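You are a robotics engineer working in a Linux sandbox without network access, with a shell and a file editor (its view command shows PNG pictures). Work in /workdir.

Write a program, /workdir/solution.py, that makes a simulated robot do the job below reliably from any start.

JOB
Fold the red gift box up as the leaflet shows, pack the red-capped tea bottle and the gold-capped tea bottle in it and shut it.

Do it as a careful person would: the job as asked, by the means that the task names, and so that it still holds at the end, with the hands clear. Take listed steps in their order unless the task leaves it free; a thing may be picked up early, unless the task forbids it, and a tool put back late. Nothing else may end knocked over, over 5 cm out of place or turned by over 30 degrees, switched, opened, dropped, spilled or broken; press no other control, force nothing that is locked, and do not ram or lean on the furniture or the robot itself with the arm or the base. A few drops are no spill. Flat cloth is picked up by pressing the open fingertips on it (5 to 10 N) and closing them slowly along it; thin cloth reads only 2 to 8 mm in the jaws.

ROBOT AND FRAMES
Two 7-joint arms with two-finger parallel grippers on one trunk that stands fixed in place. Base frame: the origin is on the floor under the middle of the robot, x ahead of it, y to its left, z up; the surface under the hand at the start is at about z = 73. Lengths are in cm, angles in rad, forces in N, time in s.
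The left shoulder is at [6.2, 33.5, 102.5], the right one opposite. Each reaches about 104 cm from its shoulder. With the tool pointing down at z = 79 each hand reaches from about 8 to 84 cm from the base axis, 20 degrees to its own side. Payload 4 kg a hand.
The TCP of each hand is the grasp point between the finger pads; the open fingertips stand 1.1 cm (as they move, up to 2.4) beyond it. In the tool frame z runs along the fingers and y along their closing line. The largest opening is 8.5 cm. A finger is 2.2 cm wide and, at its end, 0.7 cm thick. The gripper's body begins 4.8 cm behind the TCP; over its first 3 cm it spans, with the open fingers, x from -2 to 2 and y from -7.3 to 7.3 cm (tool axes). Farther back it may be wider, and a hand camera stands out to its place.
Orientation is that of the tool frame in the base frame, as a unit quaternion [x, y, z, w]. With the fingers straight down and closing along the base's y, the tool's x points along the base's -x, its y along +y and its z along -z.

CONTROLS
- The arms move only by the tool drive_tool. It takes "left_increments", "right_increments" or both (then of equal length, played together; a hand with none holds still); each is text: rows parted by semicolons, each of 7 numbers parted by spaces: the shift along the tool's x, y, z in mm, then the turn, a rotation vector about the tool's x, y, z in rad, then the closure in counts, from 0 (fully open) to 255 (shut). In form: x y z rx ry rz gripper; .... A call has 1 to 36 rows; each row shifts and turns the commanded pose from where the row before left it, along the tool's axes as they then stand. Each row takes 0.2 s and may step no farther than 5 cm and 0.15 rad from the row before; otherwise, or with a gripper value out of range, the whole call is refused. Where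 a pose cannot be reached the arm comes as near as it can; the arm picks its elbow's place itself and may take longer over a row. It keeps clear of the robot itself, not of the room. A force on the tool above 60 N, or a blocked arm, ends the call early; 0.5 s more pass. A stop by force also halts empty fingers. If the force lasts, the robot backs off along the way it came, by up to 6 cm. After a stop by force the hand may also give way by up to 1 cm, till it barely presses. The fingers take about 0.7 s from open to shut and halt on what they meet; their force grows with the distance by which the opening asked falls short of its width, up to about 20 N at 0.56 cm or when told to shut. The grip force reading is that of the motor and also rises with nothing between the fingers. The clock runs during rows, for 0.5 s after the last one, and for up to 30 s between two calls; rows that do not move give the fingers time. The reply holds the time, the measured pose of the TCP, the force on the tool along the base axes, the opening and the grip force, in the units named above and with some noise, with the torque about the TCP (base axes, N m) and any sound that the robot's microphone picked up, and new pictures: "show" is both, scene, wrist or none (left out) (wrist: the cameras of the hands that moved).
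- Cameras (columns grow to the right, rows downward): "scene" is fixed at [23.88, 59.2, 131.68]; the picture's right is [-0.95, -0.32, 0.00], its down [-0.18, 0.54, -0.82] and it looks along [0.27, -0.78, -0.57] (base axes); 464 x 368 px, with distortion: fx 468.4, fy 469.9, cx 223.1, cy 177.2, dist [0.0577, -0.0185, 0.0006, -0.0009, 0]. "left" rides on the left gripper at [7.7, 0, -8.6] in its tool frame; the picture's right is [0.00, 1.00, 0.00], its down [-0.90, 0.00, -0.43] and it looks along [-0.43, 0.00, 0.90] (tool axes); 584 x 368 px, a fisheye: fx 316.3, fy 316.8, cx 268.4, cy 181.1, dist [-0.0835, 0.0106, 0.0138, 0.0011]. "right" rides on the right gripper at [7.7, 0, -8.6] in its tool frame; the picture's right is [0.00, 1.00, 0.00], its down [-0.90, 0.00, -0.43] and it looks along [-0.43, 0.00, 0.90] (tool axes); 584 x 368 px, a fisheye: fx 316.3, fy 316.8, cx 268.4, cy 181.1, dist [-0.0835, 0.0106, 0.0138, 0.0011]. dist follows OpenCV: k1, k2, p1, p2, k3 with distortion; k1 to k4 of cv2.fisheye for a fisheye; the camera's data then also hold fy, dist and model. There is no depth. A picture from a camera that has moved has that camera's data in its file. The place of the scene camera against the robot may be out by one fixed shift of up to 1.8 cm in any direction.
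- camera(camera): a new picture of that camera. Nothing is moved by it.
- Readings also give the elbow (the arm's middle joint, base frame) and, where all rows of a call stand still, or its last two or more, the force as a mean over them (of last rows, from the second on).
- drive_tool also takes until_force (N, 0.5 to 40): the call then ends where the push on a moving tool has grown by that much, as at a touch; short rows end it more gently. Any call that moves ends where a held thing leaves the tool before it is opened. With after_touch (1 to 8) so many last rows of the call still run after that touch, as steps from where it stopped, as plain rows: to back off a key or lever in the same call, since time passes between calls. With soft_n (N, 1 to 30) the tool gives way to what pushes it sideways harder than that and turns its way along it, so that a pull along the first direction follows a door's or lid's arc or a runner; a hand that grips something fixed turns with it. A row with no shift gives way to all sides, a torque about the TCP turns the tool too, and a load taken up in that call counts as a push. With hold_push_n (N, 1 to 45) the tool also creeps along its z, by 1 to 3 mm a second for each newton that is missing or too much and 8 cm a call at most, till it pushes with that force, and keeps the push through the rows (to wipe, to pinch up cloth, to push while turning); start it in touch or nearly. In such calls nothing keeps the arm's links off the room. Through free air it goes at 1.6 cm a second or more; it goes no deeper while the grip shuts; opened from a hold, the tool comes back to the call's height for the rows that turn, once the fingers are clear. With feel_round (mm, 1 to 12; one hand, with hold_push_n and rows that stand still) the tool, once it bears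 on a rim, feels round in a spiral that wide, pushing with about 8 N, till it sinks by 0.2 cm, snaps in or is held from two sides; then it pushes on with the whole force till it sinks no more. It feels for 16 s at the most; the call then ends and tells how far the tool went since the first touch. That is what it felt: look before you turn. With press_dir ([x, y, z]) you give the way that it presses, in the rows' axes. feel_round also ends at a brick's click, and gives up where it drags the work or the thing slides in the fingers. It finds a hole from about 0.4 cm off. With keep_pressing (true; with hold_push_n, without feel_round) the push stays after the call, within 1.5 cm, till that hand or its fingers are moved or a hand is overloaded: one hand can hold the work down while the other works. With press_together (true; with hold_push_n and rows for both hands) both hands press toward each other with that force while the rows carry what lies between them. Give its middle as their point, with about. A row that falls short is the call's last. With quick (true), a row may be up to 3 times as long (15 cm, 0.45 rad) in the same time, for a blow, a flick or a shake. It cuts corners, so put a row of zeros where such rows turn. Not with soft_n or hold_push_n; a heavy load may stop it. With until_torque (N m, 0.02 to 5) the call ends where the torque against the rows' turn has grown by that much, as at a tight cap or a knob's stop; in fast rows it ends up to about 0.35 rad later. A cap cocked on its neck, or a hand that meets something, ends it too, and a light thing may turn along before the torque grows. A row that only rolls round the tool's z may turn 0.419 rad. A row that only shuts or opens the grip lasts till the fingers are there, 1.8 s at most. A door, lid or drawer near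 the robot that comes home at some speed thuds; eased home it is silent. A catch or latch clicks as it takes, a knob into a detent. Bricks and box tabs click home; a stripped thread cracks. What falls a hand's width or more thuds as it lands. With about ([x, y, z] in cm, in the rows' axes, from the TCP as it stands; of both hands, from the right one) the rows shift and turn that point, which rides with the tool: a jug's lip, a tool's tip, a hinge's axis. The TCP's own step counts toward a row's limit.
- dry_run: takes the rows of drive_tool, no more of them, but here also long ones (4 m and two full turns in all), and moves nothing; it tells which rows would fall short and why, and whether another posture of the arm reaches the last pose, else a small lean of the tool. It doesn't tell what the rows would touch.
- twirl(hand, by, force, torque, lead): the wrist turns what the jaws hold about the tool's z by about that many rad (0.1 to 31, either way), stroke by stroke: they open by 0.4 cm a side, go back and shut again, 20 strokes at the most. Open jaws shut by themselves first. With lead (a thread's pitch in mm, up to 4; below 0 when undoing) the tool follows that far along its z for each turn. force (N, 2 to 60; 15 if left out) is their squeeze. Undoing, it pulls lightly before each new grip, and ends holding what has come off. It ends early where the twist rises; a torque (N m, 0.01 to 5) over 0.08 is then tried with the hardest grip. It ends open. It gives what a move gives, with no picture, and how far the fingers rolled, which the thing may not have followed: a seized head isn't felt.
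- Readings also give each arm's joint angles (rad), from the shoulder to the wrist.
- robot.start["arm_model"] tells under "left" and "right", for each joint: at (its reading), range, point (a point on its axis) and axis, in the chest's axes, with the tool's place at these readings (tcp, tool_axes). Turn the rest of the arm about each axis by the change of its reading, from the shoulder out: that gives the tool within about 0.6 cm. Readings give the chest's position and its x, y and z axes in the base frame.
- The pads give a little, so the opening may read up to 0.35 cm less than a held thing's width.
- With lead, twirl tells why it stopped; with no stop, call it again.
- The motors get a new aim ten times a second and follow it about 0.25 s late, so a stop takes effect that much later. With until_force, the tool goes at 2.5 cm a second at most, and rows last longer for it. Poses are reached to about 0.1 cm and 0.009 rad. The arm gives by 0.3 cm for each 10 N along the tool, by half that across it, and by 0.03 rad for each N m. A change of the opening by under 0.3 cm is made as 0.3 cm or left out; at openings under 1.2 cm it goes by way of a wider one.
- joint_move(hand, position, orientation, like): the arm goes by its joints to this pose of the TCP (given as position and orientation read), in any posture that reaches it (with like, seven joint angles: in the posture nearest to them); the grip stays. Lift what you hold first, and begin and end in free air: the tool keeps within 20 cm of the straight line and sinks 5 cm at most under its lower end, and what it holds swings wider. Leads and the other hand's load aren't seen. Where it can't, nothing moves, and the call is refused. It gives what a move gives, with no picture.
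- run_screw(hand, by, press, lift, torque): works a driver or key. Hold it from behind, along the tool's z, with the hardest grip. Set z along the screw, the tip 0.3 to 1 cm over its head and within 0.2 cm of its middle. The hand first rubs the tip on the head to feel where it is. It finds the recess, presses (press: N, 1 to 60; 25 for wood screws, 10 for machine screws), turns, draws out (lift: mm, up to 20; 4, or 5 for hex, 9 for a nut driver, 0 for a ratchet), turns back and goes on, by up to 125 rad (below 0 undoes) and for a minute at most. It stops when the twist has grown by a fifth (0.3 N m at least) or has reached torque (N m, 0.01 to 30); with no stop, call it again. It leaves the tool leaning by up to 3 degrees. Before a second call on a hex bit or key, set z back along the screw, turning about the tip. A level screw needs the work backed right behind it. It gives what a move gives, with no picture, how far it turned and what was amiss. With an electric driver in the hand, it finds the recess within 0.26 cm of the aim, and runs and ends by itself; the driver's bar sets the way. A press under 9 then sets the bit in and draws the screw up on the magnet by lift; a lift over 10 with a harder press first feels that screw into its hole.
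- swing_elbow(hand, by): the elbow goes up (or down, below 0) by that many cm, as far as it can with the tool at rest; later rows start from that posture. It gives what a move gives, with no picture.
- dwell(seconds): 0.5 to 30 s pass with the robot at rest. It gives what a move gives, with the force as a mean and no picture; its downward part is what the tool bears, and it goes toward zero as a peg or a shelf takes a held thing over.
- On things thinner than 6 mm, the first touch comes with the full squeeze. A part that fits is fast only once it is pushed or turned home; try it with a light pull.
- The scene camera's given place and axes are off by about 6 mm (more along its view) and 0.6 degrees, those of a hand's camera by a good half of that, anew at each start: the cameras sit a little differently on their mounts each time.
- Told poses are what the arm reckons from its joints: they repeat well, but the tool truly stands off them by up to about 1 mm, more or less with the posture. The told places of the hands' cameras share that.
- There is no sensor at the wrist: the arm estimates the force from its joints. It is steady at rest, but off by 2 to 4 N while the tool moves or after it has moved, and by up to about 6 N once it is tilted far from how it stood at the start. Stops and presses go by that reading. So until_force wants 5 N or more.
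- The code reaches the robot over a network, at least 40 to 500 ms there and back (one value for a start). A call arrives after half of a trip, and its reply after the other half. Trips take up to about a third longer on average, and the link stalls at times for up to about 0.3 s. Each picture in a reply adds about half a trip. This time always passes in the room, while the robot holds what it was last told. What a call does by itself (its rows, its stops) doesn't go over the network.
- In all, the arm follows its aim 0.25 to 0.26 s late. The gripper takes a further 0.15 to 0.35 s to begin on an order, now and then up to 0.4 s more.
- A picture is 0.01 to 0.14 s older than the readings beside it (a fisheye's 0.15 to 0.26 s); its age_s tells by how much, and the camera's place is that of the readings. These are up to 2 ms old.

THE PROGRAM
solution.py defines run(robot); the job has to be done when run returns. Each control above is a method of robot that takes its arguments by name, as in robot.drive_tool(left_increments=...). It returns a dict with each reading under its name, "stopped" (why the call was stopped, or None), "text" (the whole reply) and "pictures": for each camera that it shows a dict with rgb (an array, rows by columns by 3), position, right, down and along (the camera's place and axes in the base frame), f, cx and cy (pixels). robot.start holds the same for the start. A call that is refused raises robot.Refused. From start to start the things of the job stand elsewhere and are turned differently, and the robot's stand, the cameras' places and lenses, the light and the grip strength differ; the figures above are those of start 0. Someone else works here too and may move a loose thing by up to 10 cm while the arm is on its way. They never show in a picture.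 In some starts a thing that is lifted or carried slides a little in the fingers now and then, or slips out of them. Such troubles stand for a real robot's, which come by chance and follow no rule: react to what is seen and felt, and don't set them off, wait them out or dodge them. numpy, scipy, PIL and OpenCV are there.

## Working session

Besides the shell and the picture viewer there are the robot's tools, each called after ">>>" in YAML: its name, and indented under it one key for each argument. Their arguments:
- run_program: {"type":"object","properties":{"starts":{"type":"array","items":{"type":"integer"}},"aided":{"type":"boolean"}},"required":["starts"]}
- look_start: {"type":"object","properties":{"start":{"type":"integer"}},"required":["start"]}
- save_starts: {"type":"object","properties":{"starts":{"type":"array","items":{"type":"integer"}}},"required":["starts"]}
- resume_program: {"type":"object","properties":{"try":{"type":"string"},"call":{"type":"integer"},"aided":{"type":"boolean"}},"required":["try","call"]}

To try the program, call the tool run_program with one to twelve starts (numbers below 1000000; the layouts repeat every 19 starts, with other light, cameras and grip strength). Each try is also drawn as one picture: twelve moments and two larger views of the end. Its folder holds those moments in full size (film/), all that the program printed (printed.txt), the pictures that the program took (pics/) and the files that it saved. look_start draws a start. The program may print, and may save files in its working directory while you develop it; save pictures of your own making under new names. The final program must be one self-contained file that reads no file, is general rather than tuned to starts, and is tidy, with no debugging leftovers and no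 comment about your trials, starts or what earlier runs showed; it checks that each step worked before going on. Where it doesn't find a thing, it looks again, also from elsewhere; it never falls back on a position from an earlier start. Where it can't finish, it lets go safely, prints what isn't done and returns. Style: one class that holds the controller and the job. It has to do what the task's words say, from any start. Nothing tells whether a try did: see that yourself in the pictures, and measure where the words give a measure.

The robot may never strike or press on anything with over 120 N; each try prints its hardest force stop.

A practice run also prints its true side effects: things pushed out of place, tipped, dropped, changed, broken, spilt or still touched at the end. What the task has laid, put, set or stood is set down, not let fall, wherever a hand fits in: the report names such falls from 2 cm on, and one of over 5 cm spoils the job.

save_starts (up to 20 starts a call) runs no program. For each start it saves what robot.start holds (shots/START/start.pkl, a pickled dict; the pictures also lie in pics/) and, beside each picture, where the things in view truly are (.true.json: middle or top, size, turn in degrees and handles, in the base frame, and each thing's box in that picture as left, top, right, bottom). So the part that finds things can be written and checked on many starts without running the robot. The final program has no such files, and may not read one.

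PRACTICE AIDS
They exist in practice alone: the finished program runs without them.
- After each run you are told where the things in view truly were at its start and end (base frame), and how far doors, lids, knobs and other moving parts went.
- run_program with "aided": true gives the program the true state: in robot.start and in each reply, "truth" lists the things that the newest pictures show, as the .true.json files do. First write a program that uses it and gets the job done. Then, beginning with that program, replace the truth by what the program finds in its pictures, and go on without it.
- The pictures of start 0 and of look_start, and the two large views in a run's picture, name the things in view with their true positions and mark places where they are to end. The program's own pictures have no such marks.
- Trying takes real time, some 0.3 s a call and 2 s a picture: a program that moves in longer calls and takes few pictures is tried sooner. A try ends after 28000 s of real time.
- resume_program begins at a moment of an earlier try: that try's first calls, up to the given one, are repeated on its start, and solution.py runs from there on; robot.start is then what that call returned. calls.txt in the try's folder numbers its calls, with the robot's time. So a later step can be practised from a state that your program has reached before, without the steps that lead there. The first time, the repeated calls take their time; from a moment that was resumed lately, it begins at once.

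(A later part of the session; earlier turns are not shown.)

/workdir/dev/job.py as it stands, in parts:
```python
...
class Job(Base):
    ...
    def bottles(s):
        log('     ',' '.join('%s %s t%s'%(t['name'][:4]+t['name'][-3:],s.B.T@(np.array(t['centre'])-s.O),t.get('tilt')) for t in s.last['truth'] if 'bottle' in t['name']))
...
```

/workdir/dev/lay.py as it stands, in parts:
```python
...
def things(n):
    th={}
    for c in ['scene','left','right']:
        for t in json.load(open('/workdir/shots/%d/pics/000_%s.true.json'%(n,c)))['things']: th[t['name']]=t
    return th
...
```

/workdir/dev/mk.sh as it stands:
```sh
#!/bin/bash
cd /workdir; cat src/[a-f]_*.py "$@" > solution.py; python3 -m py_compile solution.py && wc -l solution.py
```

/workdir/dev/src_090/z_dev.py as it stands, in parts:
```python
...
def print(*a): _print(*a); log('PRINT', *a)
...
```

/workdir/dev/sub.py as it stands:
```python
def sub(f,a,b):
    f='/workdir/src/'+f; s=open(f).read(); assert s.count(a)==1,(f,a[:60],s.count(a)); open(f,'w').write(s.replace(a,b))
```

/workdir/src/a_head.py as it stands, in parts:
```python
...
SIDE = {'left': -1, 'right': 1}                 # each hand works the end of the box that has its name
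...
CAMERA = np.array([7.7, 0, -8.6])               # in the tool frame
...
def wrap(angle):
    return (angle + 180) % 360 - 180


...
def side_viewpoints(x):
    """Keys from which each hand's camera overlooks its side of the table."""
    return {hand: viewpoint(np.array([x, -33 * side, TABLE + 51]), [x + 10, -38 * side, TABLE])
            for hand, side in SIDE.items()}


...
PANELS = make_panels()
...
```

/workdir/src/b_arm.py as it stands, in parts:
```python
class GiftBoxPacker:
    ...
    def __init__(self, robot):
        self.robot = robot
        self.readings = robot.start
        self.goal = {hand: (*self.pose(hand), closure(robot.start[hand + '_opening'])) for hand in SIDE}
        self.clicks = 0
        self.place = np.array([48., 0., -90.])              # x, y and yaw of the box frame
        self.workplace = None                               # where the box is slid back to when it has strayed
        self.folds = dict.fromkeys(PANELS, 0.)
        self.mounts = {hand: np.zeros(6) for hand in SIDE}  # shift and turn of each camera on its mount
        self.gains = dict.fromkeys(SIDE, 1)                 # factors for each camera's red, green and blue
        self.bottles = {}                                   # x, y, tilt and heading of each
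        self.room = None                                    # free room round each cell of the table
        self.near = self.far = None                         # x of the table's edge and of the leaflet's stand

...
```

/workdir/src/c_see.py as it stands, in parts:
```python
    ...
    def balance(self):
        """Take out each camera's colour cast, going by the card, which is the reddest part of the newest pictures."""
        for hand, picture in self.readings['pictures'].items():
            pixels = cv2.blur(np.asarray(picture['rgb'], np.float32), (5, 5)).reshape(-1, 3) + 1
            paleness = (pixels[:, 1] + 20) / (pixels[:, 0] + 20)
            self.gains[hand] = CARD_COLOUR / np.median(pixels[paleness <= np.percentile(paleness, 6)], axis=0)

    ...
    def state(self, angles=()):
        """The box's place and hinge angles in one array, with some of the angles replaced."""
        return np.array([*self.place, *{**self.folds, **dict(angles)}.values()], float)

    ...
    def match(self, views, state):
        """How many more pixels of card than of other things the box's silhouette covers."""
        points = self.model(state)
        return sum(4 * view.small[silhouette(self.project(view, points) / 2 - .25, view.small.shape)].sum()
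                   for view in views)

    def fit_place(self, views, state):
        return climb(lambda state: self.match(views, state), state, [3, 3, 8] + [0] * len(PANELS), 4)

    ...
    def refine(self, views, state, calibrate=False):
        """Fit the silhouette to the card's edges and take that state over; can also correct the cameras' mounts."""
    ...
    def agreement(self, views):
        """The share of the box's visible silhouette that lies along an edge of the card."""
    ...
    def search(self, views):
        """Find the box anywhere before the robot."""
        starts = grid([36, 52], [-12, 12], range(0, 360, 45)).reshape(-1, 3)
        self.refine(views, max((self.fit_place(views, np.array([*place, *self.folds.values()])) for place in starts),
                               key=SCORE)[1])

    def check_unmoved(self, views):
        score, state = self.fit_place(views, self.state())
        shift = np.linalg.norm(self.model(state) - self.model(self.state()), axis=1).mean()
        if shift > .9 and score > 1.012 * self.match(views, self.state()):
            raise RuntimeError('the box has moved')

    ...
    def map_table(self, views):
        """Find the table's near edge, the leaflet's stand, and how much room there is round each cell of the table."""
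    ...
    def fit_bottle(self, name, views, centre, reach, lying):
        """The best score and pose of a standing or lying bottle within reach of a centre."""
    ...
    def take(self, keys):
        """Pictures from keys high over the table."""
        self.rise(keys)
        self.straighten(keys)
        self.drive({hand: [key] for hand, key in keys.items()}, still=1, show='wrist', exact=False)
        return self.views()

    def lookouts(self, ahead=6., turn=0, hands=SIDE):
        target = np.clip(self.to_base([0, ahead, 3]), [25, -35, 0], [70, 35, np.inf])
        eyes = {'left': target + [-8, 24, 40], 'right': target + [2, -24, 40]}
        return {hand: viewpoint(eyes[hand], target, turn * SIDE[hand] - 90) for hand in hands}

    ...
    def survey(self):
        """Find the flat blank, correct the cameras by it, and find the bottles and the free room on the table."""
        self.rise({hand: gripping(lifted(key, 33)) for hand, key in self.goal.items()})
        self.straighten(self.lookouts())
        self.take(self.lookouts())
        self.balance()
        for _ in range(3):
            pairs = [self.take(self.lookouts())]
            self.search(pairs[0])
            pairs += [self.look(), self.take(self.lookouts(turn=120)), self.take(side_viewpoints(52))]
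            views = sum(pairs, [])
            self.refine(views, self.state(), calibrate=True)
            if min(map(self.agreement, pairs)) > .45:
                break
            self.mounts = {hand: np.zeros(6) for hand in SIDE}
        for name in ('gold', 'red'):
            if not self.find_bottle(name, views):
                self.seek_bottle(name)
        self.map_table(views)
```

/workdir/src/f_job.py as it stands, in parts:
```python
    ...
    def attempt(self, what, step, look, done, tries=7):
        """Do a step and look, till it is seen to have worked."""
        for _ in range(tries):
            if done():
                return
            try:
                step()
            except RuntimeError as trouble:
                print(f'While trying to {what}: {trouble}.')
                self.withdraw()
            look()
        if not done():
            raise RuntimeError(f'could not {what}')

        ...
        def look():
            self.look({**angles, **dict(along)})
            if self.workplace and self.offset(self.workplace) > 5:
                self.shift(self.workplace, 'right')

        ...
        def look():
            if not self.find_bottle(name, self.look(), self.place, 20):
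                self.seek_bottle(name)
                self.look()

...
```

```bash
cd /workdir; cat > /tmp/e.py <<'E'
import sys; sys.path.insert(0,'dev')
from sub import sub
sub('c_see.py',"""            pairs += [self.look(), self.take(self.lookouts(turn=120)), self.take(side_viewpoints(52))]
            views = sum(pairs, [])
            self.refine(views, self.state(), calibrate=True)
""","""            pairs += map(self.take, (self.lookouts(), self.lookouts(turn=120), side_viewpoints(52)))
            views = sum(pairs, [])
            self.refine(views, self.fit_place(views, self.state())[1], calibrate=True)
""")
sub('c_see.py',"""    def check_unmoved(self, views):
        score, state""",'''    def check_unmoved(self, views):
        """Break a step off if the box seems moved; each time it does, it takes a larger shift to do so again."""
        score, state''')
sub('c_see.py',"""        if shift > .9 and score > 1.012 * self.match(views, self.state()):
""","""        if shift > .9 + .4 * self.alarms and score > 1.012 * self.match(views, self.state()):
            self.alarms += 1
""")
sub('b_arm.py',"""        self.clicks = 0
""","""        self.clicks = self.alarms = 0
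""")
sub('f_job.py',"""        for _ in range(tries):
""","""        self.alarms = 0
        for _ in range(tries):
""")
E
python3 /tmp/e.py
cat > dev/surv.py <<'E'
import glob,cv2,json,numpy as np,sys,os
sys.path.insert(0,'/workdir/dev')
exec(''.join(open(f).read() for f in sorted(glob.glob('/workdir/src/[a-f]_*.py'))))
from lay import things
from multiprocessing import Pool
cv2.setNumThreads(1)
class Off(GiftBoxPacker):
    def __init__(j):
        j.mounts={h:np.zeros(6) for h in SIDE}; j.folds=dict.fromkeys(PANELS,0.); j.bottles={}; j.gains=dict.fromkeys(SIDE,1); j.place=np.array([48.,0,-90]); j.readings={}
    def pose(j,h):
        p=j.readings['pictures'][h]; A=np.array([p[a] for a in('right','down','along')],float); a=np.radians(25.6)
        T=A.T@np.array([[0,1,0],[-np.cos(a),0,-np.sin(a)],[-np.sin(a),0,np.cos(a)]])
        return np.array(p['position'])-T@CAMERA,T
    def opening(j,h): return 0
    def load(j,d,k):
        P={}
        for h in SIDE:
            p=json.load(open(f'{d}/pics/{k}_{h}.json')); p['rgb']=cv2.imread(f'{d}/pics/{k}_{h}.png')[...,::-1]; P[h]=p
        j.readings={'pictures':P}
def one(d):
    n=int(d.split('start')[-1]); T=things(n%19); b=T['red gift box']
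    ks=sorted(f.split('/')[-1][:3] for f in glob.glob(d+'/pics/*_left.png'))[1:]
    if os.path.basename(d)>='097': ks=ks[1:]
    j=Off(); j.load(d,ks[0]); j.balance(); pairs=[]
    for k in ks[:4]: j.load(d,k); pairs.append(j.views())
    j.search(pairs[0]); views=sum(pairs,[])
    j.refine(views,j.fit_place(views,j.state())[1],calibrate=True)
    e=j.place-[*b['centre'][:2],b['yaw']]; out='%s err %.2f %.2f %.1f agree '%(os.path.basename(d),e[0],e[1],wrap(e[2]))+' '.join('%.2f'%j.agreement(p) for p in pairs)
    for nm in('gold','red'):
        s,p=j.fit_bottle(nm,views,(55,0),55,False); j.bottles[nm]=p; out+=' %s %.2f e%.2f'%(nm,s,np.linalg.norm(p[:2]-T[nm+'-capped tea bottle']['centre'][:2]))
    j.map_table(views)
    return out+' near %.1f far %.1f'%(j.near,j.far)
if __name__=='__main__':
    ds=[d for p in sys.argv[1:] for d in sorted(glob.glob('/workdir/runs/%s_*'%p)) if not d.endswith('091_start1003')]
    with Pool(4) as p: print('\n'.join(p.map(one,ds)))
E
OMP_NUM_THREADS=1 python3 dev/surv.py 090 091 097
```

```text
090_start10 err -0.07 -0.12 -0.5 agree 0.68 0.70 0.70 0.70 gold 0.50 e0.11 red 0.54 e0.21 near 35.0 far 85.0
090_start104 err -0.03 -0.04 0.5 agree 0.73 0.70 0.68 0.76 gold 0.36 e0.22 red 0.54 e0.29 near 30.0 far 80.0
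090_start12 err 0.05 -0.04 -0.2 agree 0.74 0.72 0.68 0.75 gold 0.49 e0.13 red 0.56 e0.15 near 25.0 far 75.0
090_start14 err 0.05 0.03 -0.4 agree 0.71 0.64 0.71 0.71 gold 0.40 e0.36 red 0.50 e0.18 near 25.0 far 75.0
090_start21 err 0.01 0.00 -0.3 agree 0.72 0.71 0.69 0.73 gold 0.42 e0.25 red 0.63 e0.08 near 30.0 far 80.0
090_start3 err -0.01 -0.03 -0.2 agree 0.73 0.70 0.67 0.70 gold 0.40 e0.13 red 0.55 e0.35 near 29.5 far 80.5
090_start4 err -0.08 0.07 -0.1 agree 0.69 0.71 0.72 0.72 gold 0.46 e0.21 red 0.59 e0.10 near 30.0 far 80.5
090_start5 err 0.03 -0.01 0.3 agree 0.73 0.71 0.70 0.69 gold 0.45 e0.16 red 0.51 e0.11 near 30.0 far 80.5
090_start6 err -0.03 -0.03 -0.4 agree 0.79 0.68 0.68 0.76 gold 0.43 e0.12 red 0.49 e0.10 near 25.0 far 75.0
090_start7 err 0.07 0.10 0.4 agree 0.73 0.68 0.69 0.70 gold 0.34 e0.08 red 0.61 e0.05 near 30.0 far 80.0
090_start813 err -0.01 -0.02 -0.4 agree 0.66 0.70 0.67 0.69 gold 0.48 e0.11 red 0.54 e0.11 near 35.0 far 85.0
090_start873 err -0.02 -0.07 0.3 agree 0.70 0.68 0.69 0.73 gold 0.51 e0.32 red 0.50 e0.28 near 30.0 far 80.0
091_start1001 err -0.10 0.05 0.2 agree 0.68 0.71 0.70 0.71 gold 0.50 e0.11 red 0.57 e0.29 near 35.0 far 85.0
091_start1002 err 0.09 -0.05 -0.3 agree 0.73 0.64 0.69 0.70 gold 0.37 e0.30 red 0.47 e0.12 near 25.0 far 75.0
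091_start1004 err 0.01 0.01 -0.3 agree 0.75 0.71 0.71 0.73 gold 0.52 e0.21 red 0.60 e0.16 near 25.0 far 75.0
091_start1005 err 0.07 -0.05 0.2 agree 0.72 0.70 0.69 0.71 gold 0.45 e0.09 red 0.51 e0.13 near 30.0 far 79.5
091_start1006 err 0.00 -0.13 0.3 agree 0.69 0.68 0.69 0.75 gold 0.44 e0.27 red 0.44 e0.37 near 30.0 far 79.5
091_start1007 err -0.01 0.00 0.2 agree 0.82 0.64 0.60 0.71 gold 0.42 e0.27 red 0.56 e0.07 near 20.0 far 69.5
091_start1008 err -0.05 0.06 -0.1 agree 0.79 0.74 0.73 0.83 gold 0.50 e0.10 red 0.61 e0.15 near 25.0 far 75.0
091_start1009 err 0.01 -0.09 -0.4 agree 0.75 0.71 0.70 0.73 gold 0.42 e0.16 red 0.59 e0.09 near 30.0 far 80.0
091_start1010 err -0.01 -0.00 -0.2 agree 0.72 0.69 0.71 0.70 gold 0.40 e0.04 red 0.55 e0.20 near 30.0 far 80.5
091_start1011 err -0.03 -0.07 -0.1 agree 0.71 0.70 0.73 0.72 gold 0.43 e0.13 red 0.56 e0.21 near 30.0 far 80.5
091_start1012 err -0.01 -0.02 0.4 agree 0.73 0.70 0.70 0.67 gold 0.49 e0.20 red 0.45 e0.06 near 30.0 far 80.0
097_start1003 err 0.03 -0.01 -0.3 agree 0.66 0.69 0.68 0.71 gold 0.40 e0.11 red 0.58 e0.06 near 35.0 far 85.0
097_start1009 err 0.02 -0.09 -0.3 agree 0.74 0.70 0.68 0.72 gold 0.41 e0.20 red 0.61 e0.05 near 30.0 far 80.0
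097_start1010 err -0.01 0.00 -0.2 agree 0.72 0.71 0.68 0.69 gold 0.41 e0.04 red 0.55 e0.20 near 30.0 far 80.5
097_start1012 err 0.00 -0.01 0.4 agree 0.73 0.71 0.71 0.67 gold 0.48 e0.14 red 0.46 e0.06 near 30.0 far 80.0
```

```bash
cd /workdir; dev/mk.sh; awk 'length>120{print FILENAME": "FNR}' solution.py; python3 -m pyflakes solution.py 2>/dev/null; cp solution.py dev/final_v2.py; rm -rf dev/src_104; cp -r src dev/src_104; sed -n 1,60p src/f_job.py
```

```text
1287 solution.py
    # ------------------------------------------------------------------ the job

    def attempt(self, what, step, look, done, tries=7):
        """Do a step and look, till it is seen to have worked."""
        self.alarms = 0
        for _ in range(tries):
            if done():
                return
            try:
                step()
            except RuntimeError as trouble:
                print(f'While trying to {what}: {trouble}.')
                self.withdraw()
            look()
        if not done():
            raise RuntimeError(f'could not {what}')

    def fold(self, what, step, angles, slack=16, along=()):
        """Attempt a step that has to bring hinges to these angles, less the slack; others move along with them."""
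        def look():
            self.look({**angles, **dict(along)})
            if self.workplace and self.offset(self.workplace) > 5:
                self.shift(self.workplace, 'right')

        self.attempt(what, step, look, lambda: all(self.folds[name] > angle - slack for name, angle in angles.items()))

    def offset(self, place):
        """How far the box is from a place; two degrees count as a centimetre."""
        x, y, yaw = self.place - place
        return max(np.hypot(x, y), abs(wrap(yaw)) / 2)

    def shift(self, place, hand=None):
        self.attempt('slide the box into place', lambda: self.slide_box(hand or self.front_hand(), np.array(place)),
                     self.look, lambda: self.offset(place) < 2)

    def park(self, name):
        spot = self.parking_spot(name)
        self.attempt(f'put the {name}-capped bottle aside',
                     lambda: self.stand_up(name) if self.lying(name) else self.carry(name, spot),
                     lambda: self.seek_bottle(name),
                     lambda: np.linalg.norm(self.bottles[name][:2] - spot) < 3 and not self.lying(name))

    def clear_table(self):
        for name in list(self.bottles):
            self.park(name)
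        self.look()

    def form_box(self):
        self.attempt('draw the blank onto the table', self.drag_blank, self.look, lambda: self.clearance() > 0)
        self.fold('fold the front wall up', self.fold_front_wall, {'front wall': 74})
        self.shift((min(38, self.far - 40), 6, -90))
        self.fold('crease the back wall', self.crease_back_wall, {'back wall': 42}, 10, {'bottom': 0})
        self.folds['bottom'] = 0
        self.fold('fold the back wall up', self.fold_back_wall, {'back wall': 69})
        self.workplace = min(50, self.far - 20), 0, -90
        self.shift(self.workplace, 'right')
        for hand in ('right', 'left'):
            self.fold(f'fold the {hand} ears in', lambda: self.fold_ears(hand),
                      {hand + ' back ear': 88, hand + ' front ear': 88})
        for hand, lock in (('right', self.lock_right_end), ('left', self.lock_left_end)):
```

>>> run_program:
  starts: [1013,1014,1015,1016,1017,1018,1019,1020,1021,1022,1023,1024]

```text
start 1013: the program ran to its end; ended at 1145 s after 472 calls; force stops 0; side effects: none; picture: runs/104_start1013/film.png
truly, at the start (base frame, cm): red gift box middle [38.4, -10.1, 73.1], turned -91.0 degrees; red-capped tea bottle middle [50.7, 30.4, 80.3], turned -56.0 degrees; red gift box inside top [38.8, -10.2, 73.3], turned -91.0 degrees; gold-capped tea bottle middle [49.0, -41.9, 80.3], turned 115.0 degrees; gold bottle cap middle [49.0, -41.9, 87.2], turned 115.0 degrees; red bottle cap middle [50.7, 30.4, 87.2], turned -56.0 degrees; red gift box left back ear middle [48.6, 1.9, 73.1], turned to 0.0 degrees (shut 90.0, open 0.0); red gift box left lid wing middle [58.8, 0.4, 73.1], turned to 0.0 degrees (shut 90.0, open 0.0); red gift box left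 inner wall middle [38.9, 10.2, 73.1], turned to 0.0 degrees (shut 90.0, open 0.0); red gift box left wall top middle [38.8, 6.5, 73.1], turned to 0.0 degrees (shut 90.0, open 0.0); red gift box left outer wall middle [38.7, 2.9, 73.1], turned to 0.0 degrees (shut 90.0, open 0.0); red gift box right inner wall middle [38.0, -30.5, 73.1], turned to 0.0 degrees (shut 90.0, open 0.0); red gift box right wall top middle [38.0, -26.8, 73.1], turned to 0.0 degrees (shut 90.0, open 0.0); red gift box right back ear middle [48.1, -22.7, 73.1], turned to 0.0 degrees (shut 90.0, open 0.0); red gift box back wall middle [48.5, -10.4, 73.1], turned to -0.0 degrees (shut 90.0, open 0.0); red gift box right outer wall middle [38.1, -23.1, 73.1], turned to 0.0 degrees (shut 90.0, open 0.0)
truly, at the end (base frame, cm): red gift box left wall top middle [51.3, 9.3, 79.8], turned to 92.9 degrees (shut 90.0, open 0.0); red gift box right wall top middle [50.7, -9.4, 79.9], turned to 90.1 degrees (shut 90.0, open 0.0); red gift box left lid wing middle [51.3, 8.5, 77.1], turned to 89.1 degrees (shut 90.0, open 0.0); red gift box left outer wall middle [51.3, 9.6, 76.5], turned to 89.6 degrees (shut 90.0, open 0.0); red gift box left inner wall middle [51.3, 8.9, 76.5], turned to 86.5 degrees (shut 90.0, open 0.0); red gift box right lid wing middle [50.8, -8.6, 77.1], turned to 89.1 degrees (shut 90.0, open 0.0); red gift box right outer wall middle [50.7, -9.7, 76.5], turned to 89.6 degrees (shut 90.0, open 0.0); red gift box right inner wall middle [50.8, -9.0, 76.5], turned to 89.3 degrees (shut 90.0, open 0.0); red gift box lid middle [51.1, -0.1, 79.6], turned to 90.9 degrees (shut 90.0, open 0.0); red gift box front wall middle [44.3, 0.2, 76.5], turned to 89.3 degrees (shut 90.0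, open 0.0); red gift box back wall middle [57.7, -0.3, 76.5], turned to 91.1 degrees (shut 90.0, open 0.0); gift box leaflet middle [84.1, -10.0, 86.3], turned -90.0 degrees
truly, parts that move: red gift box left back ear turns from 90 (shut) to 0 (open) degrees: 0 at the start, -0.4 to 148.7 on the way, 89.6 at the end; red gift box left lid wing turns from 90 (shut) to 0 (open) degrees: 0 at the start, 0 to 141.2 on the way, 89.1 at the end; red gift box left inner wall turns from 90 (shut) to 0 (open) degrees: 0 at the start, 0 to 154.6 on the way, 86.5 at the end; red gift box left wall top turns from 90 (shut) to 0 (open) degrees: 0 at the start, 0 to 93 on the way, 92.9 at the end; red gift box left outer wall turns from 90 (shut) to 0 (open) degrees: 0 at the start, 0 to 90.5 on the way, 89.6 at the end; red gift box right inner wall turns from 90 (shut) to 0 (open) degrees: 0 at the start, 0 to 154.7 on the way, 89.3 at the end; red gift box right wall top turns from 90 (shut) to 0 (open) degrees: 0 at the start, 0 to 91.8 on the way, 90.1 at the end; red gift box right back ear turns from 90 (shut) to 0 (open) degrees: 0 at the start, -0.4 to 146.7 on the way, 89.6 at the end
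The box is folded up, packed with both bottles and shut.

start 1014: the program ran to its end; ended at 1187 s after 499 calls; force stops 0; side effects: none; picture: runs/104_start1014/film.png
truly, at the start (base frame, cm): red gift box middle [44.2, 6.7, 73.1], turned -89.0 degrees; red-capped tea bottle middle [60.7, 25.6, 80.3], turned 123.0 degrees; red gift box inside top [44.6, 6.7, 73.3], turned -89.0 degrees; gold-capped tea bottle middle [71.3, -30.5, 80.3], turned 16.0 degrees; red bottle cap middle [60.7, 25.6, 87.2], turned 123.0 degrees; yellow lane tag middle [50.5, -67.7, 75.7], turned -90.0 degrees; red gift box left wall top middle [43.8, 23.3, 73.1], turned to 0.0 degrees (shut 90.0, open 0.0); red gift box left outer wall middle [43.9, 19.7, 73.1], turned to 0.0 degrees (shut 90.0, open 0.0); red gift box left back ear middle [53.9, 19.2, 73.1], turned to 0.0 degrees (shut 90.0, open 0.0); red gift box left inner wall middle [43.7, 27.0, 73.1], turned to 0.0 degrees (shut 90.0, open 0.0); tag rack middle [50.5, -76.5, 73.9], turned -90.0 degrees; red gift box left front ear middle [34.0, 18.7, 73.1], turned to -0.0 degrees (shut 90.0, open 0.0); red gift box left lid wing middle [64.0, 18.2, 73.1], turned to 0.0 degrees (shut 90.0, open 0.0); red gift box back wall middle [54.3, 6.9, 73.1], turned to -0.0 degrees (shut 90.0, open 0.0); red gift box lid middle [64.2, 7.2, 73.1], turned to -0.0 degrees (shut 90.0, open 0.0); red gift box front wall middle [34.2, 6.4, 73.1], turned to 0.0 degrees (shut 90.0, open 0.0)
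truly, at the end (base frame, cm): red gift box left wall top middle [51.4, 9.3, 79.8], turned to 92.9 degrees (shut 90.0, open 0.0); red gift box right wall top middle [50.4, -9.3, 79.9], turned to 87.4 degrees (shut 90.0, open 0.0); red gift box left lid wing middle [51.3, 8.5, 77.1], turned to 89.1 degrees (shut 90.0, open 0.0); red gift box left outer wall middle [51.4, 9.6, 76.5], turned to 89.6 degrees (shut 90.0, open 0.0); red gift box left inner wall middle [51.3, 8.9, 76.5], turned to 86.5 degrees (shut 90.0, open 0.0); red gift box right lid wing middle [50.5, -8.5, 77.1], turned to 89.1 degrees (shut 90.0, open 0.0); red gift box right outer wall middle [50.4, -9.6, 76.5], turned to 89.6 degrees (shut 90.0, open 0.0); red gift box right inner wall middle [50.4, -8.9, 76.6], turned to 91.9 degrees (shut 90.0, open 0.0); red gift box lid middle [50.9, 0.0, 79.6], turned to 90.9 degrees (shut 90.0, open 0.0); red gift box front wall middle [44.2, 0.3, 76.5], turned to 89.2 degrees (shut 90.0, open 0.0); red gift box back wall middle [57.5, -0.3, 76.5], turned to 91.1 degrees (shut 90.0, open 0.0)
truly, parts that move: red gift box left wall top turns from 90 (shut) to 0 (open) degrees: 0 at the start, 0 to 93 on the way, 92.9 at the end; red gift box left outer wall turns from 90 (shut) to 0 (open) degrees: 0 at the start, -0.1 to 90.5 on the way, 89.6 at the end; red gift box left back ear turns from 90 (shut) to 0 (open) degrees: 0 at the start, 0 to 151 on the way, 89.6 at the end; red gift box left inner wall turns from 90 (shut) to 0 (open) degrees: 0 at the start, 0 to 154.7 on the way, 86.5 at the end; red gift box left front ear turns from 90 (shut) to 0 (open) degrees: -0 at the start, -0 to 150.4 on the way, 89.6 at the end; red gift box left lid wing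 turns from 90 (shut) to 0 (open) degrees: 0 at the start, 0 to 145.6 on the way, 89.1 at the end; red gift box back wall turns from 90 (shut) to 0 (open) degrees: -0 at the start, -0 to 134.1 on the way, 91.1 at the end; red gift box lid turns from 90 (shut) to 0 (open) degrees: -0 at the start, -107.9 to 90.9 on the way, 90.9 at the end
The box is folded up, packed with both bottles and shut.

start 1015: the program ran to its end; ended at 1353 s after 483 calls; force stops 0; side effects: none; picture: runs/104_start1015/film.png
truly, at the start (base frame, cm): red gift box middle [40.4, 4.8, 73.1], turned -124.0 degrees; red-capped tea bottle middle [49.7, 31.7, 80.3], turned -123.0 degrees; red gift box inside top [40.7, 4.5, 73.3], turned -124.0 degrees; gold-capped tea bottle middle [38.1, -32.8, 80.3], turned 96.0 degrees; red bottle cap middle [49.7, 31.7, 87.2], turned -123.0 degrees; gold bottle cap middle [38.1, -32.8, 87.2], turned 96.0 degrees; red gift box right lid wing middle [50.7, -15.7, 73.1], turned to 0.0 degrees (shut 90.0, open 0.0); red gift box left inner wall middle [51.9, 21.5, 73.1], turned to 0.0 degrees (shut 90.0, open 0.0); red gift box left wall top middle [49.8, 18.5, 73.1], turned to 0.0 degrees (shut 90.0, open 0.0); red gift box left front ear middle [39.2, 20.5, 73.1], turned to -0.0 degrees (shut 90.0, open 0.0); red gift box left outer wall middle [47.7, 15.5, 73.1], turned to 0.0 degrees (shut 90.0, open 0.0); red gift box right back ear middle [41.6, -11.0, 73.1], turned to 0.0 degrees (shut 90.0, open 0.0); red gift box lid middle [56.8, -6.5, 73.1], turned to -0.0 degrees (shut 90.0, open 0.0); red gift box tuck flap middle [64.7, -11.9, 73.1], turned to -0.0 degrees (shut 90.0, open 0.0); red gift box left back ear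 middle [55.5, 9.3, 73.1], turned to 0.0 degrees (shut 90.0, open 0.0); red gift box back wall middle [48.7, -0.9, 73.1], turned to -0.0 degrees (shut 90.0, open 0.0)
truly, at the end (base frame, cm): red gift box left wall top middle [51.6, 9.0, 79.9], turned to 88.7 degrees (shut 90.0, open 0.0); red gift box right wall top middle [51.0, -9.6, 79.9], turned to 87.9 degrees (shut 90.0, open 0.0); red gift box left lid wing middle [51.6, 8.3, 77.1], turned to 89.1 degrees (shut 90.0, open 0.0); red gift box left outer wall middle [51.6, 9.4, 76.5], turned to 89.6 degrees (shut 90.0, open 0.0); red gift box left inner wall middle [51.6, 8.7, 76.6], turned to 90.7 degrees (shut 90.0, open 0.0); red gift box right lid wing middle [51.0, -8.8, 77.1], turned to 89.1 degrees (shut 90.0, open 0.0); red gift box right outer wall middle [51.0, -9.9, 76.5], turned to 89.6 degrees (shut 90.0, open 0.0); red gift box right inner wall middle [51.0, -9.2, 76.6], turned to 91.5 degrees (shut 90.0, open 0.0); red gift box lid middle [51.3, -0.3, 79.6], turned to 90.9 degrees (shut 90.0, open 0.0); red gift box front wall middle [44.6, 0.0, 76.5], turned to 89.3 degrees (shut 90.0, open 0.0); red gift box back wall middle [57.9, -0.5, 76.5], turned to 91.1 degrees (shut 90.0, open 0.0); gift box leaflet middle [84.8, -0.4, 86.3], turned -89.0 degrees
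truly, parts that move: red gift box right lid wing turns from 90 (shut) to 0 (open) degrees: 0 at the start, -2.7 to 149.4 on the way, 89.1 at the end; red gift box left inner wall turns from 90 (shut) to 0 (open) degrees: 0 at the start, 0 to 154.7 on the way, 90.7 at the end; red gift box left wall top turns from 90 (shut) to 0 (open) degrees: 0 at the start, 0 to 90.1 on the way, 88.7 at the end; red gift box left front ear turns from 90 (shut) to 0 (open) degrees: -0 at the start, -2.6 to 151.4 on the way, 89.6 at the end; red gift box left outer wall turns from 90 (shut) to 0 (open) degrees: 0 at the start, 0 to 90.5 on the way, 89.6 at the end; red gift box right back ear turns from 90 (shut) to 0 (open) degrees: 0 at the start, 0 to 148.7 on the way, 89.6 at the end; red gift box lid turns from 90 (shut) to 0 (open) degrees: -0 at the start, -107.8 to 90.9 on the way, 90.9 at the end; red gift box tuck flap turns from 90 (shut) to 0 (open) degrees: -0 at the start, -0 to 141.9 on the way, 88.7 at the end
The box is folded up, packed with both bottles and shut.

start 1016: the program ran to its end; ended at 1221 s after 468 calls; force stops 0; side effects: none; picture: runs/104_start1016/film.png
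truly, at the start (base frame, cm): red gift box middle [42.7, 0.8, 73.1], turned -85.0 degrees; red-capped tea bottle middle [49.4, 37.6, 80.3], turned -170.0 degrees; red gift box inside top [43.1, 0.8, 73.3], turned -85.0 degrees; gold-capped tea bottle middle [70.5, -25.3, 80.3], turned -93.0 degrees; red bottle cap middle [49.4, 37.6, 87.2], turned -170.0 degrees; red gift box left inner wall middle [40.8, 21.0, 73.1], turned to 0.0 degrees (shut 90.0, open 0.0); red gift box left wall top middle [41.2, 17.4, 73.1], turned to 0.0 degrees (shut 90.0, open 0.0); red gift box left back ear middle [51.5, 14.0, 73.1], turned to 0.0 degrees (shut 90.0, open 0.0); red gift box left outer wall middle [41.5, 13.7, 73.1], turned to 0.0 degrees (shut 90.0, open 0.0); red gift box left lid wing middle [61.7, 13.6, 73.1], turned to 0.0 degrees (shut 90.0, open 0.0); red gift box left front ear middle [31.7, 12.1, 73.1], turned to -0.0 degrees (shut 90.0, open 0.0); yellow lane tag middle [50.5, -72.7, 75.7], turned -90.0 degrees; red gift box back wall middle [52.8, 1.7, 73.1], turned to -0.0 degrees (shut 90.0, open 0.0); red gift box lid middle [62.6, 2.7, 73.1], turned to -0.0 degrees (shut 90.0, open 0.0); red gift box front wall middle [32.8, -0.2, 73.1], turned to 0.0 degrees (shut 90.0, open 0.0); red tasting sign middle [42.0, 62.0, 77.4], turned -90.0 degrees
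truly, at the end (base frame, cm): red gift box left wall top middle [51.3, 9.2, 79.9], turned to 89.7 degrees (shut 90.0, open 0.0); red gift box right wall top middle [50.3, -9.4, 79.8], turned to 90.5 degrees (shut 90.0, open 0.0); red gift box left lid wing middle [51.3, 8.4, 77.1], turned to 89.1 degrees (shut 90.0, open 0.0); red gift box left outer wall middle [51.4, 9.5, 76.5], turned to 89.6 degrees (shut 90.0, open 0.0); red gift box left inner wall middle [51.3, 8.8, 76.6], turned to 89.7 degrees (shut 90.0, open 0.0); red gift box right lid wing middle [50.3, -8.7, 77.1], turned to 89.1 degrees (shut 90.0, open 0.0); red gift box right outer wall middle [50.3, -9.8, 76.5], turned to 89.6 degrees (shut 90.0, open 0.0); red gift box right inner wall middle [50.3, -9.1, 76.5], turned to 88.9 degrees (shut 90.0, open 0.0); red gift box lid middle [50.8, -0.1, 79.6], turned to 90.9 degrees (shut 90.0, open 0.0); red gift box front wall middle [44.1, 0.2, 76.5], turned to 89.2 degrees (shut 90.0, open 0.0); red gift box back wall middle [57.4, -0.5, 76.5], turned to 91.1 degrees (shut 90.0, open 0.0)
truly, parts that move: red gift box left inner wall turns from 90 (shut) to 0 (open) degrees: 0 at the start, 0 to 154.4 on the way, 89.7 at the end; red gift box left wall top turns from 90 (shut) to 0 (open) degrees: 0 at the start, 0 to 89.7 on the way, 89.7 at the end; red gift box left back ear turns from 90 (shut) to 0 (open) degrees: 0 at the start, -0.2 to 151.9 on the way, 89.6 at the end; red gift box left outer wall turns from 90 (shut) to 0 (open) degrees: 0 at the start, 0 to 90.5 on the way, 89.6 at the end; red gift box left lid wing turns from 90 (shut) to 0 (open) degrees: 0 at the start, 0 to 145.2 on the way, 89.1 at the end; red gift box left front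 ear turns from 90 (shut) to 0 (open) degrees: -0 at the start, -0 to 150.9 on the way, 89.6 at the end; red gift box back wall turns from 90 (shut) to 0 (open) degrees: -0 at the start, -0 to 134.3 on the way, 91.1 at the end; red gift box lid turns from 90 (shut) to 0 (open) degrees: -0 at the start, -108.6 to 90.9 on the way, 90.9 at the end
The box is folded up, packed with both bottles and shut.

start 1017: the program ran to its end; ended at 1133 s after 476 calls; force stops 0; side effects: none; picture: runs/104_start1017/film.png
truly, at the start (base frame, cm): red gift box middle [50.4, 1.8, 73.1], turned -124.0 degrees; red-capped tea bottle middle [41.2, 30.9, 80.3], turned 153.0 degrees; red gift box inside top [50.7, 1.5, 73.3], turned -124.0 degrees; gold-capped tea bottle middle [62.4, -30.9, 80.3], turned 143.0 degrees; red bottle cap middle [41.2, 30.9, 87.2], turned 153.0 degrees; red gift box left front ear middle [48.9, 17.5, 73.1], turned to -0.0 degrees (shut 90.0, open 0.0); red gift box left outer wall middle [57.6, 12.6, 73.1], turned to 0.0 degrees (shut 90.0, open 0.0); red gift box left wall top middle [59.6, 15.7, 73.1], turned to 0.0 degrees (shut 90.0, open 0.0); red gift box left inner wall middle [61.6, 18.7, 73.1], turned to 0.0 degrees (shut 90.0, open 0.0); red gift box front wall middle [42.0, 7.3, 73.1], turned to 0.0 degrees (shut 90.0, open 0.0); red gift box left back ear middle [65.5, 6.6, 73.1], turned to 0.0 degrees (shut 90.0, open 0.0); red gift box back wall middle [58.8, -3.8, 73.1], turned to -0.0 degrees (shut 90.0, open 0.0); red gift box right front ear middle [35.3, -3.0, 73.1], turned to -0.0 degrees (shut 90.0, open 0.0); red gift box right outer wall middle [43.2, -9.1, 73.1], turned to 0.0 degrees (shut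 90.0, open 0.0); red gift box left lid wing middle [73.2, -0.1, 73.1], turned to 0.0 degrees (shut 90.0, open 0.0); red gift box lid middle [67.0, -9.3, 73.1], turned to -0.0 degrees (shut 90.0, open 0.0)
truly, at the end (base frame, cm): red gift box left wall top middle [50.7, 8.9, 79.9], turned to 88.7 degrees (shut 90.0, open 0.0); red gift box right wall top middle [50.6, -9.8, 79.9], turned to 88.9 degrees (shut 90.0, open 0.0); red gift box left lid wing middle [50.7, 8.1, 77.1], turned to 89.1 degrees (shut 90.0, open 0.0); red gift box left outer wall middle [50.7, 9.2, 76.5], turned to 89.6 degrees (shut 90.0, open 0.0); red gift box left inner wall middle [50.7, 8.5, 76.6], turned to 90.7 degrees (shut 90.0, open 0.0); red gift box right lid wing middle [50.6, -9.0, 77.1], turned to 89.1 degrees (shut 90.0, open 0.0); red gift box right outer wall middle [50.6, -10.1, 76.5], turned to 89.6 degrees (shut 90.0, open 0.0); red gift box right inner wall middle [50.6, -9.4, 76.6], turned to 90.5 degrees (shut 90.0, open 0.0); red gift box lid middle [50.7, -0.4, 79.6], turned to 90.9 degrees (shut 90.0, open 0.0); red gift box front wall middle [43.9, -0.4, 76.5], turned to 89.2 degrees (shut 90.0, open 0.0); red gift box back wall middle [57.3, -0.5, 76.5], turned to 91.1 degrees (shut 90.0, open 0.0)
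truly, parts that move: red gift box left front ear turns from 90 (shut) to 0 (open) degrees: -0 at the start, -0 to 150.8 on the way, 89.6 at the end; red gift box left outer wall turns from 90 (shut) to 0 (open) degrees: 0 at the start, 0 to 90.5 on the way, 89.6 at the end; red gift box left wall top turns from 90 (shut) to 0 (open) degrees: 0 at the start, 0 to 90.1 on the way, 88.7 at the end; red gift box left inner wall turns from 90 (shut) to 0 (open) degrees: 0 at the start, 0 to 154.7 on the way, 90.7 at the end; red gift box front wall turns from 90 (shut) to 0 (open) degrees: 0 at the start, 0 to 134 on the way, 89.2 at the end; red gift box left back ear turns from 90 (shut) to 0 (open) degrees: 0 at the start, -0.7 to 152.4 on the way, 89.6 at the end; red gift box back wall turns from 90 (shut) to 0 (open) degrees: -0 at the start, -0.2 to 134.8 on the way, 91.1 at the end; red gift box right front ear turns from 90 (shut) to 0 (open) degrees: -0 at the start, -0 to 149 on the way, 89.6 at the end
The box is folded up, packed with both bottles and shut.

start 1018: the program ran to its end; ended at 1267 s after 455 calls; force stops 0; side effects: none; picture: runs/104_start1018/film.png
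truly, at the start (base frame, cm): red gift box middle [49.8, -4.0, 73.1], turned -116.0 degrees; red-capped tea bottle middle [54.5, 37.9, 80.3], turned 107.0 degrees; red gift box inside top [50.2, -4.2, 73.3], turned -116.0 degrees; gold-capped tea bottle middle [73.8, -32.0, 80.3], turned -179.0 degrees; yellow lane tag middle [55.5, -72.7, 75.7], turned -90.0 degrees; red bottle cap middle [54.5, 37.9, 87.2], turned 107.0 degrees; red gift box left front ear middle [46.2, 11.4, 73.1], turned to -0.0 degrees (shut 90.0, open 0.0); tag rack middle [55.5, -81.5, 73.9], turned -90.0 degrees; red gift box left outer wall middle [55.5, 7.7, 73.1], turned to 0.0 degrees (shut 90.0, open 0.0); red gift box front wall middle [40.8, 0.3, 73.1], turned to 0.0 degrees (shut 90.0, open 0.0); red gift box left wall top middle [57.1, 11.0, 73.1], turned to 0.0 degrees (shut 90.0, open 0.0); red gift box left inner wall middle [58.7, 14.3, 73.1], turned to 0.0 degrees (shut 90.0, open 0.0); red gift box left back ear middle [64.1, 2.8, 73.1], turned to 0.0 degrees (shut 90.0, open 0.0); red gift box right front ear middle [35.6, -10.8, 73.1], turned to -0.0 degrees (shut 90.0, open 0.0); red gift box back wall middle [58.9, -8.4, 73.1], turned to -0.0 degrees (shut 90.0, open 0.0); red gift box right outer wall middle [44.2, -15.7, 73.1], turned to 0.0 degrees (shut 90.0, open 0.0)
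truly, at the end (base frame, cm): red gift box left wall top middle [51.2, 9.0, 79.8], turned to 93.0 degrees (shut 90.0, open 0.0); red gift box right wall top middle [50.4, -9.6, 79.9], turned to 85.9 degrees (shut 90.0, open 0.0); red gift box left lid wing middle [51.2, 8.2, 77.1], turned to 89.1 degrees (shut 90.0, open 0.0); red gift box left outer wall middle [51.3, 9.3, 76.5], turned to 89.6 degrees (shut 90.0, open 0.0); red gift box left inner wall middle [51.2, 8.6, 76.5], turned to 86.4 degrees (shut 90.0, open 0.0); red gift box right lid wing middle [50.5, -8.8, 77.1], turned to 89.1 degrees (shut 90.0, open 0.0); red gift box right outer wall middle [50.4, -9.9, 76.5], turned to 89.6 degrees (shut 90.0, open 0.0); red gift box right inner wall middle [50.5, -9.2, 76.6], turned to 93.5 degrees (shut 90.0, open 0.0); red gift box lid middle [50.9, -0.3, 79.6], turned to 90.9 degrees (shut 90.0, open 0.0); red gift box front wall middle [44.1, 0.0, 76.5], turned to 89.2 degrees (shut 90.0, open 0.0); red gift box back wall middle [57.5, -0.6, 76.5], turned to 91.1 degrees (shut 90.0, open 0.0)
truly, parts that move: red gift box left front ear turns from 90 (shut) to 0 (open) degrees: -0 at the start, -0 to 152.7 on the way, 89.6 at the end; red gift box left outer wall turns from 90 (shut) to 0 (open) degrees: 0 at the start, 0 to 90.5 on the way, 89.6 at the end; red gift box front wall turns from 90 (shut) to 0 (open) degrees: 0 at the start, 0 to 134.1 on the way, 89.2 at the end; red gift box left wall top turns from 90 (shut) to 0 (open) degrees: 0 at the start, 0 to 93.1 on the way, 93 at the end; red gift box left inner wall turns from 90 (shut) to 0 (open) degrees: 0 at the start, 0 to 154.7 on the way, 86.4 at the end; red gift box left back ear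 turns from 90 (shut) to 0 (open) degrees: 0 at the start, -0.9 to 150.3 on the way, 89.6 at the end; red gift box right front ear turns from 90 (shut) to 0 (open) degrees: -0 at the start, -0 to 147.3 on the way, 89.6 at the end; red gift box back wall turns from 90 (shut) to 0 (open) degrees: -0 at the start, -0.2 to 134.9 on the way, 91.1 at the end
The box is folded up, packed with both bottles and shut.

start 1019: the program ran to its end; ended at 1183 s after 457 calls; force stops 0; side effects: none; picture: runs/104_start1019/film.png
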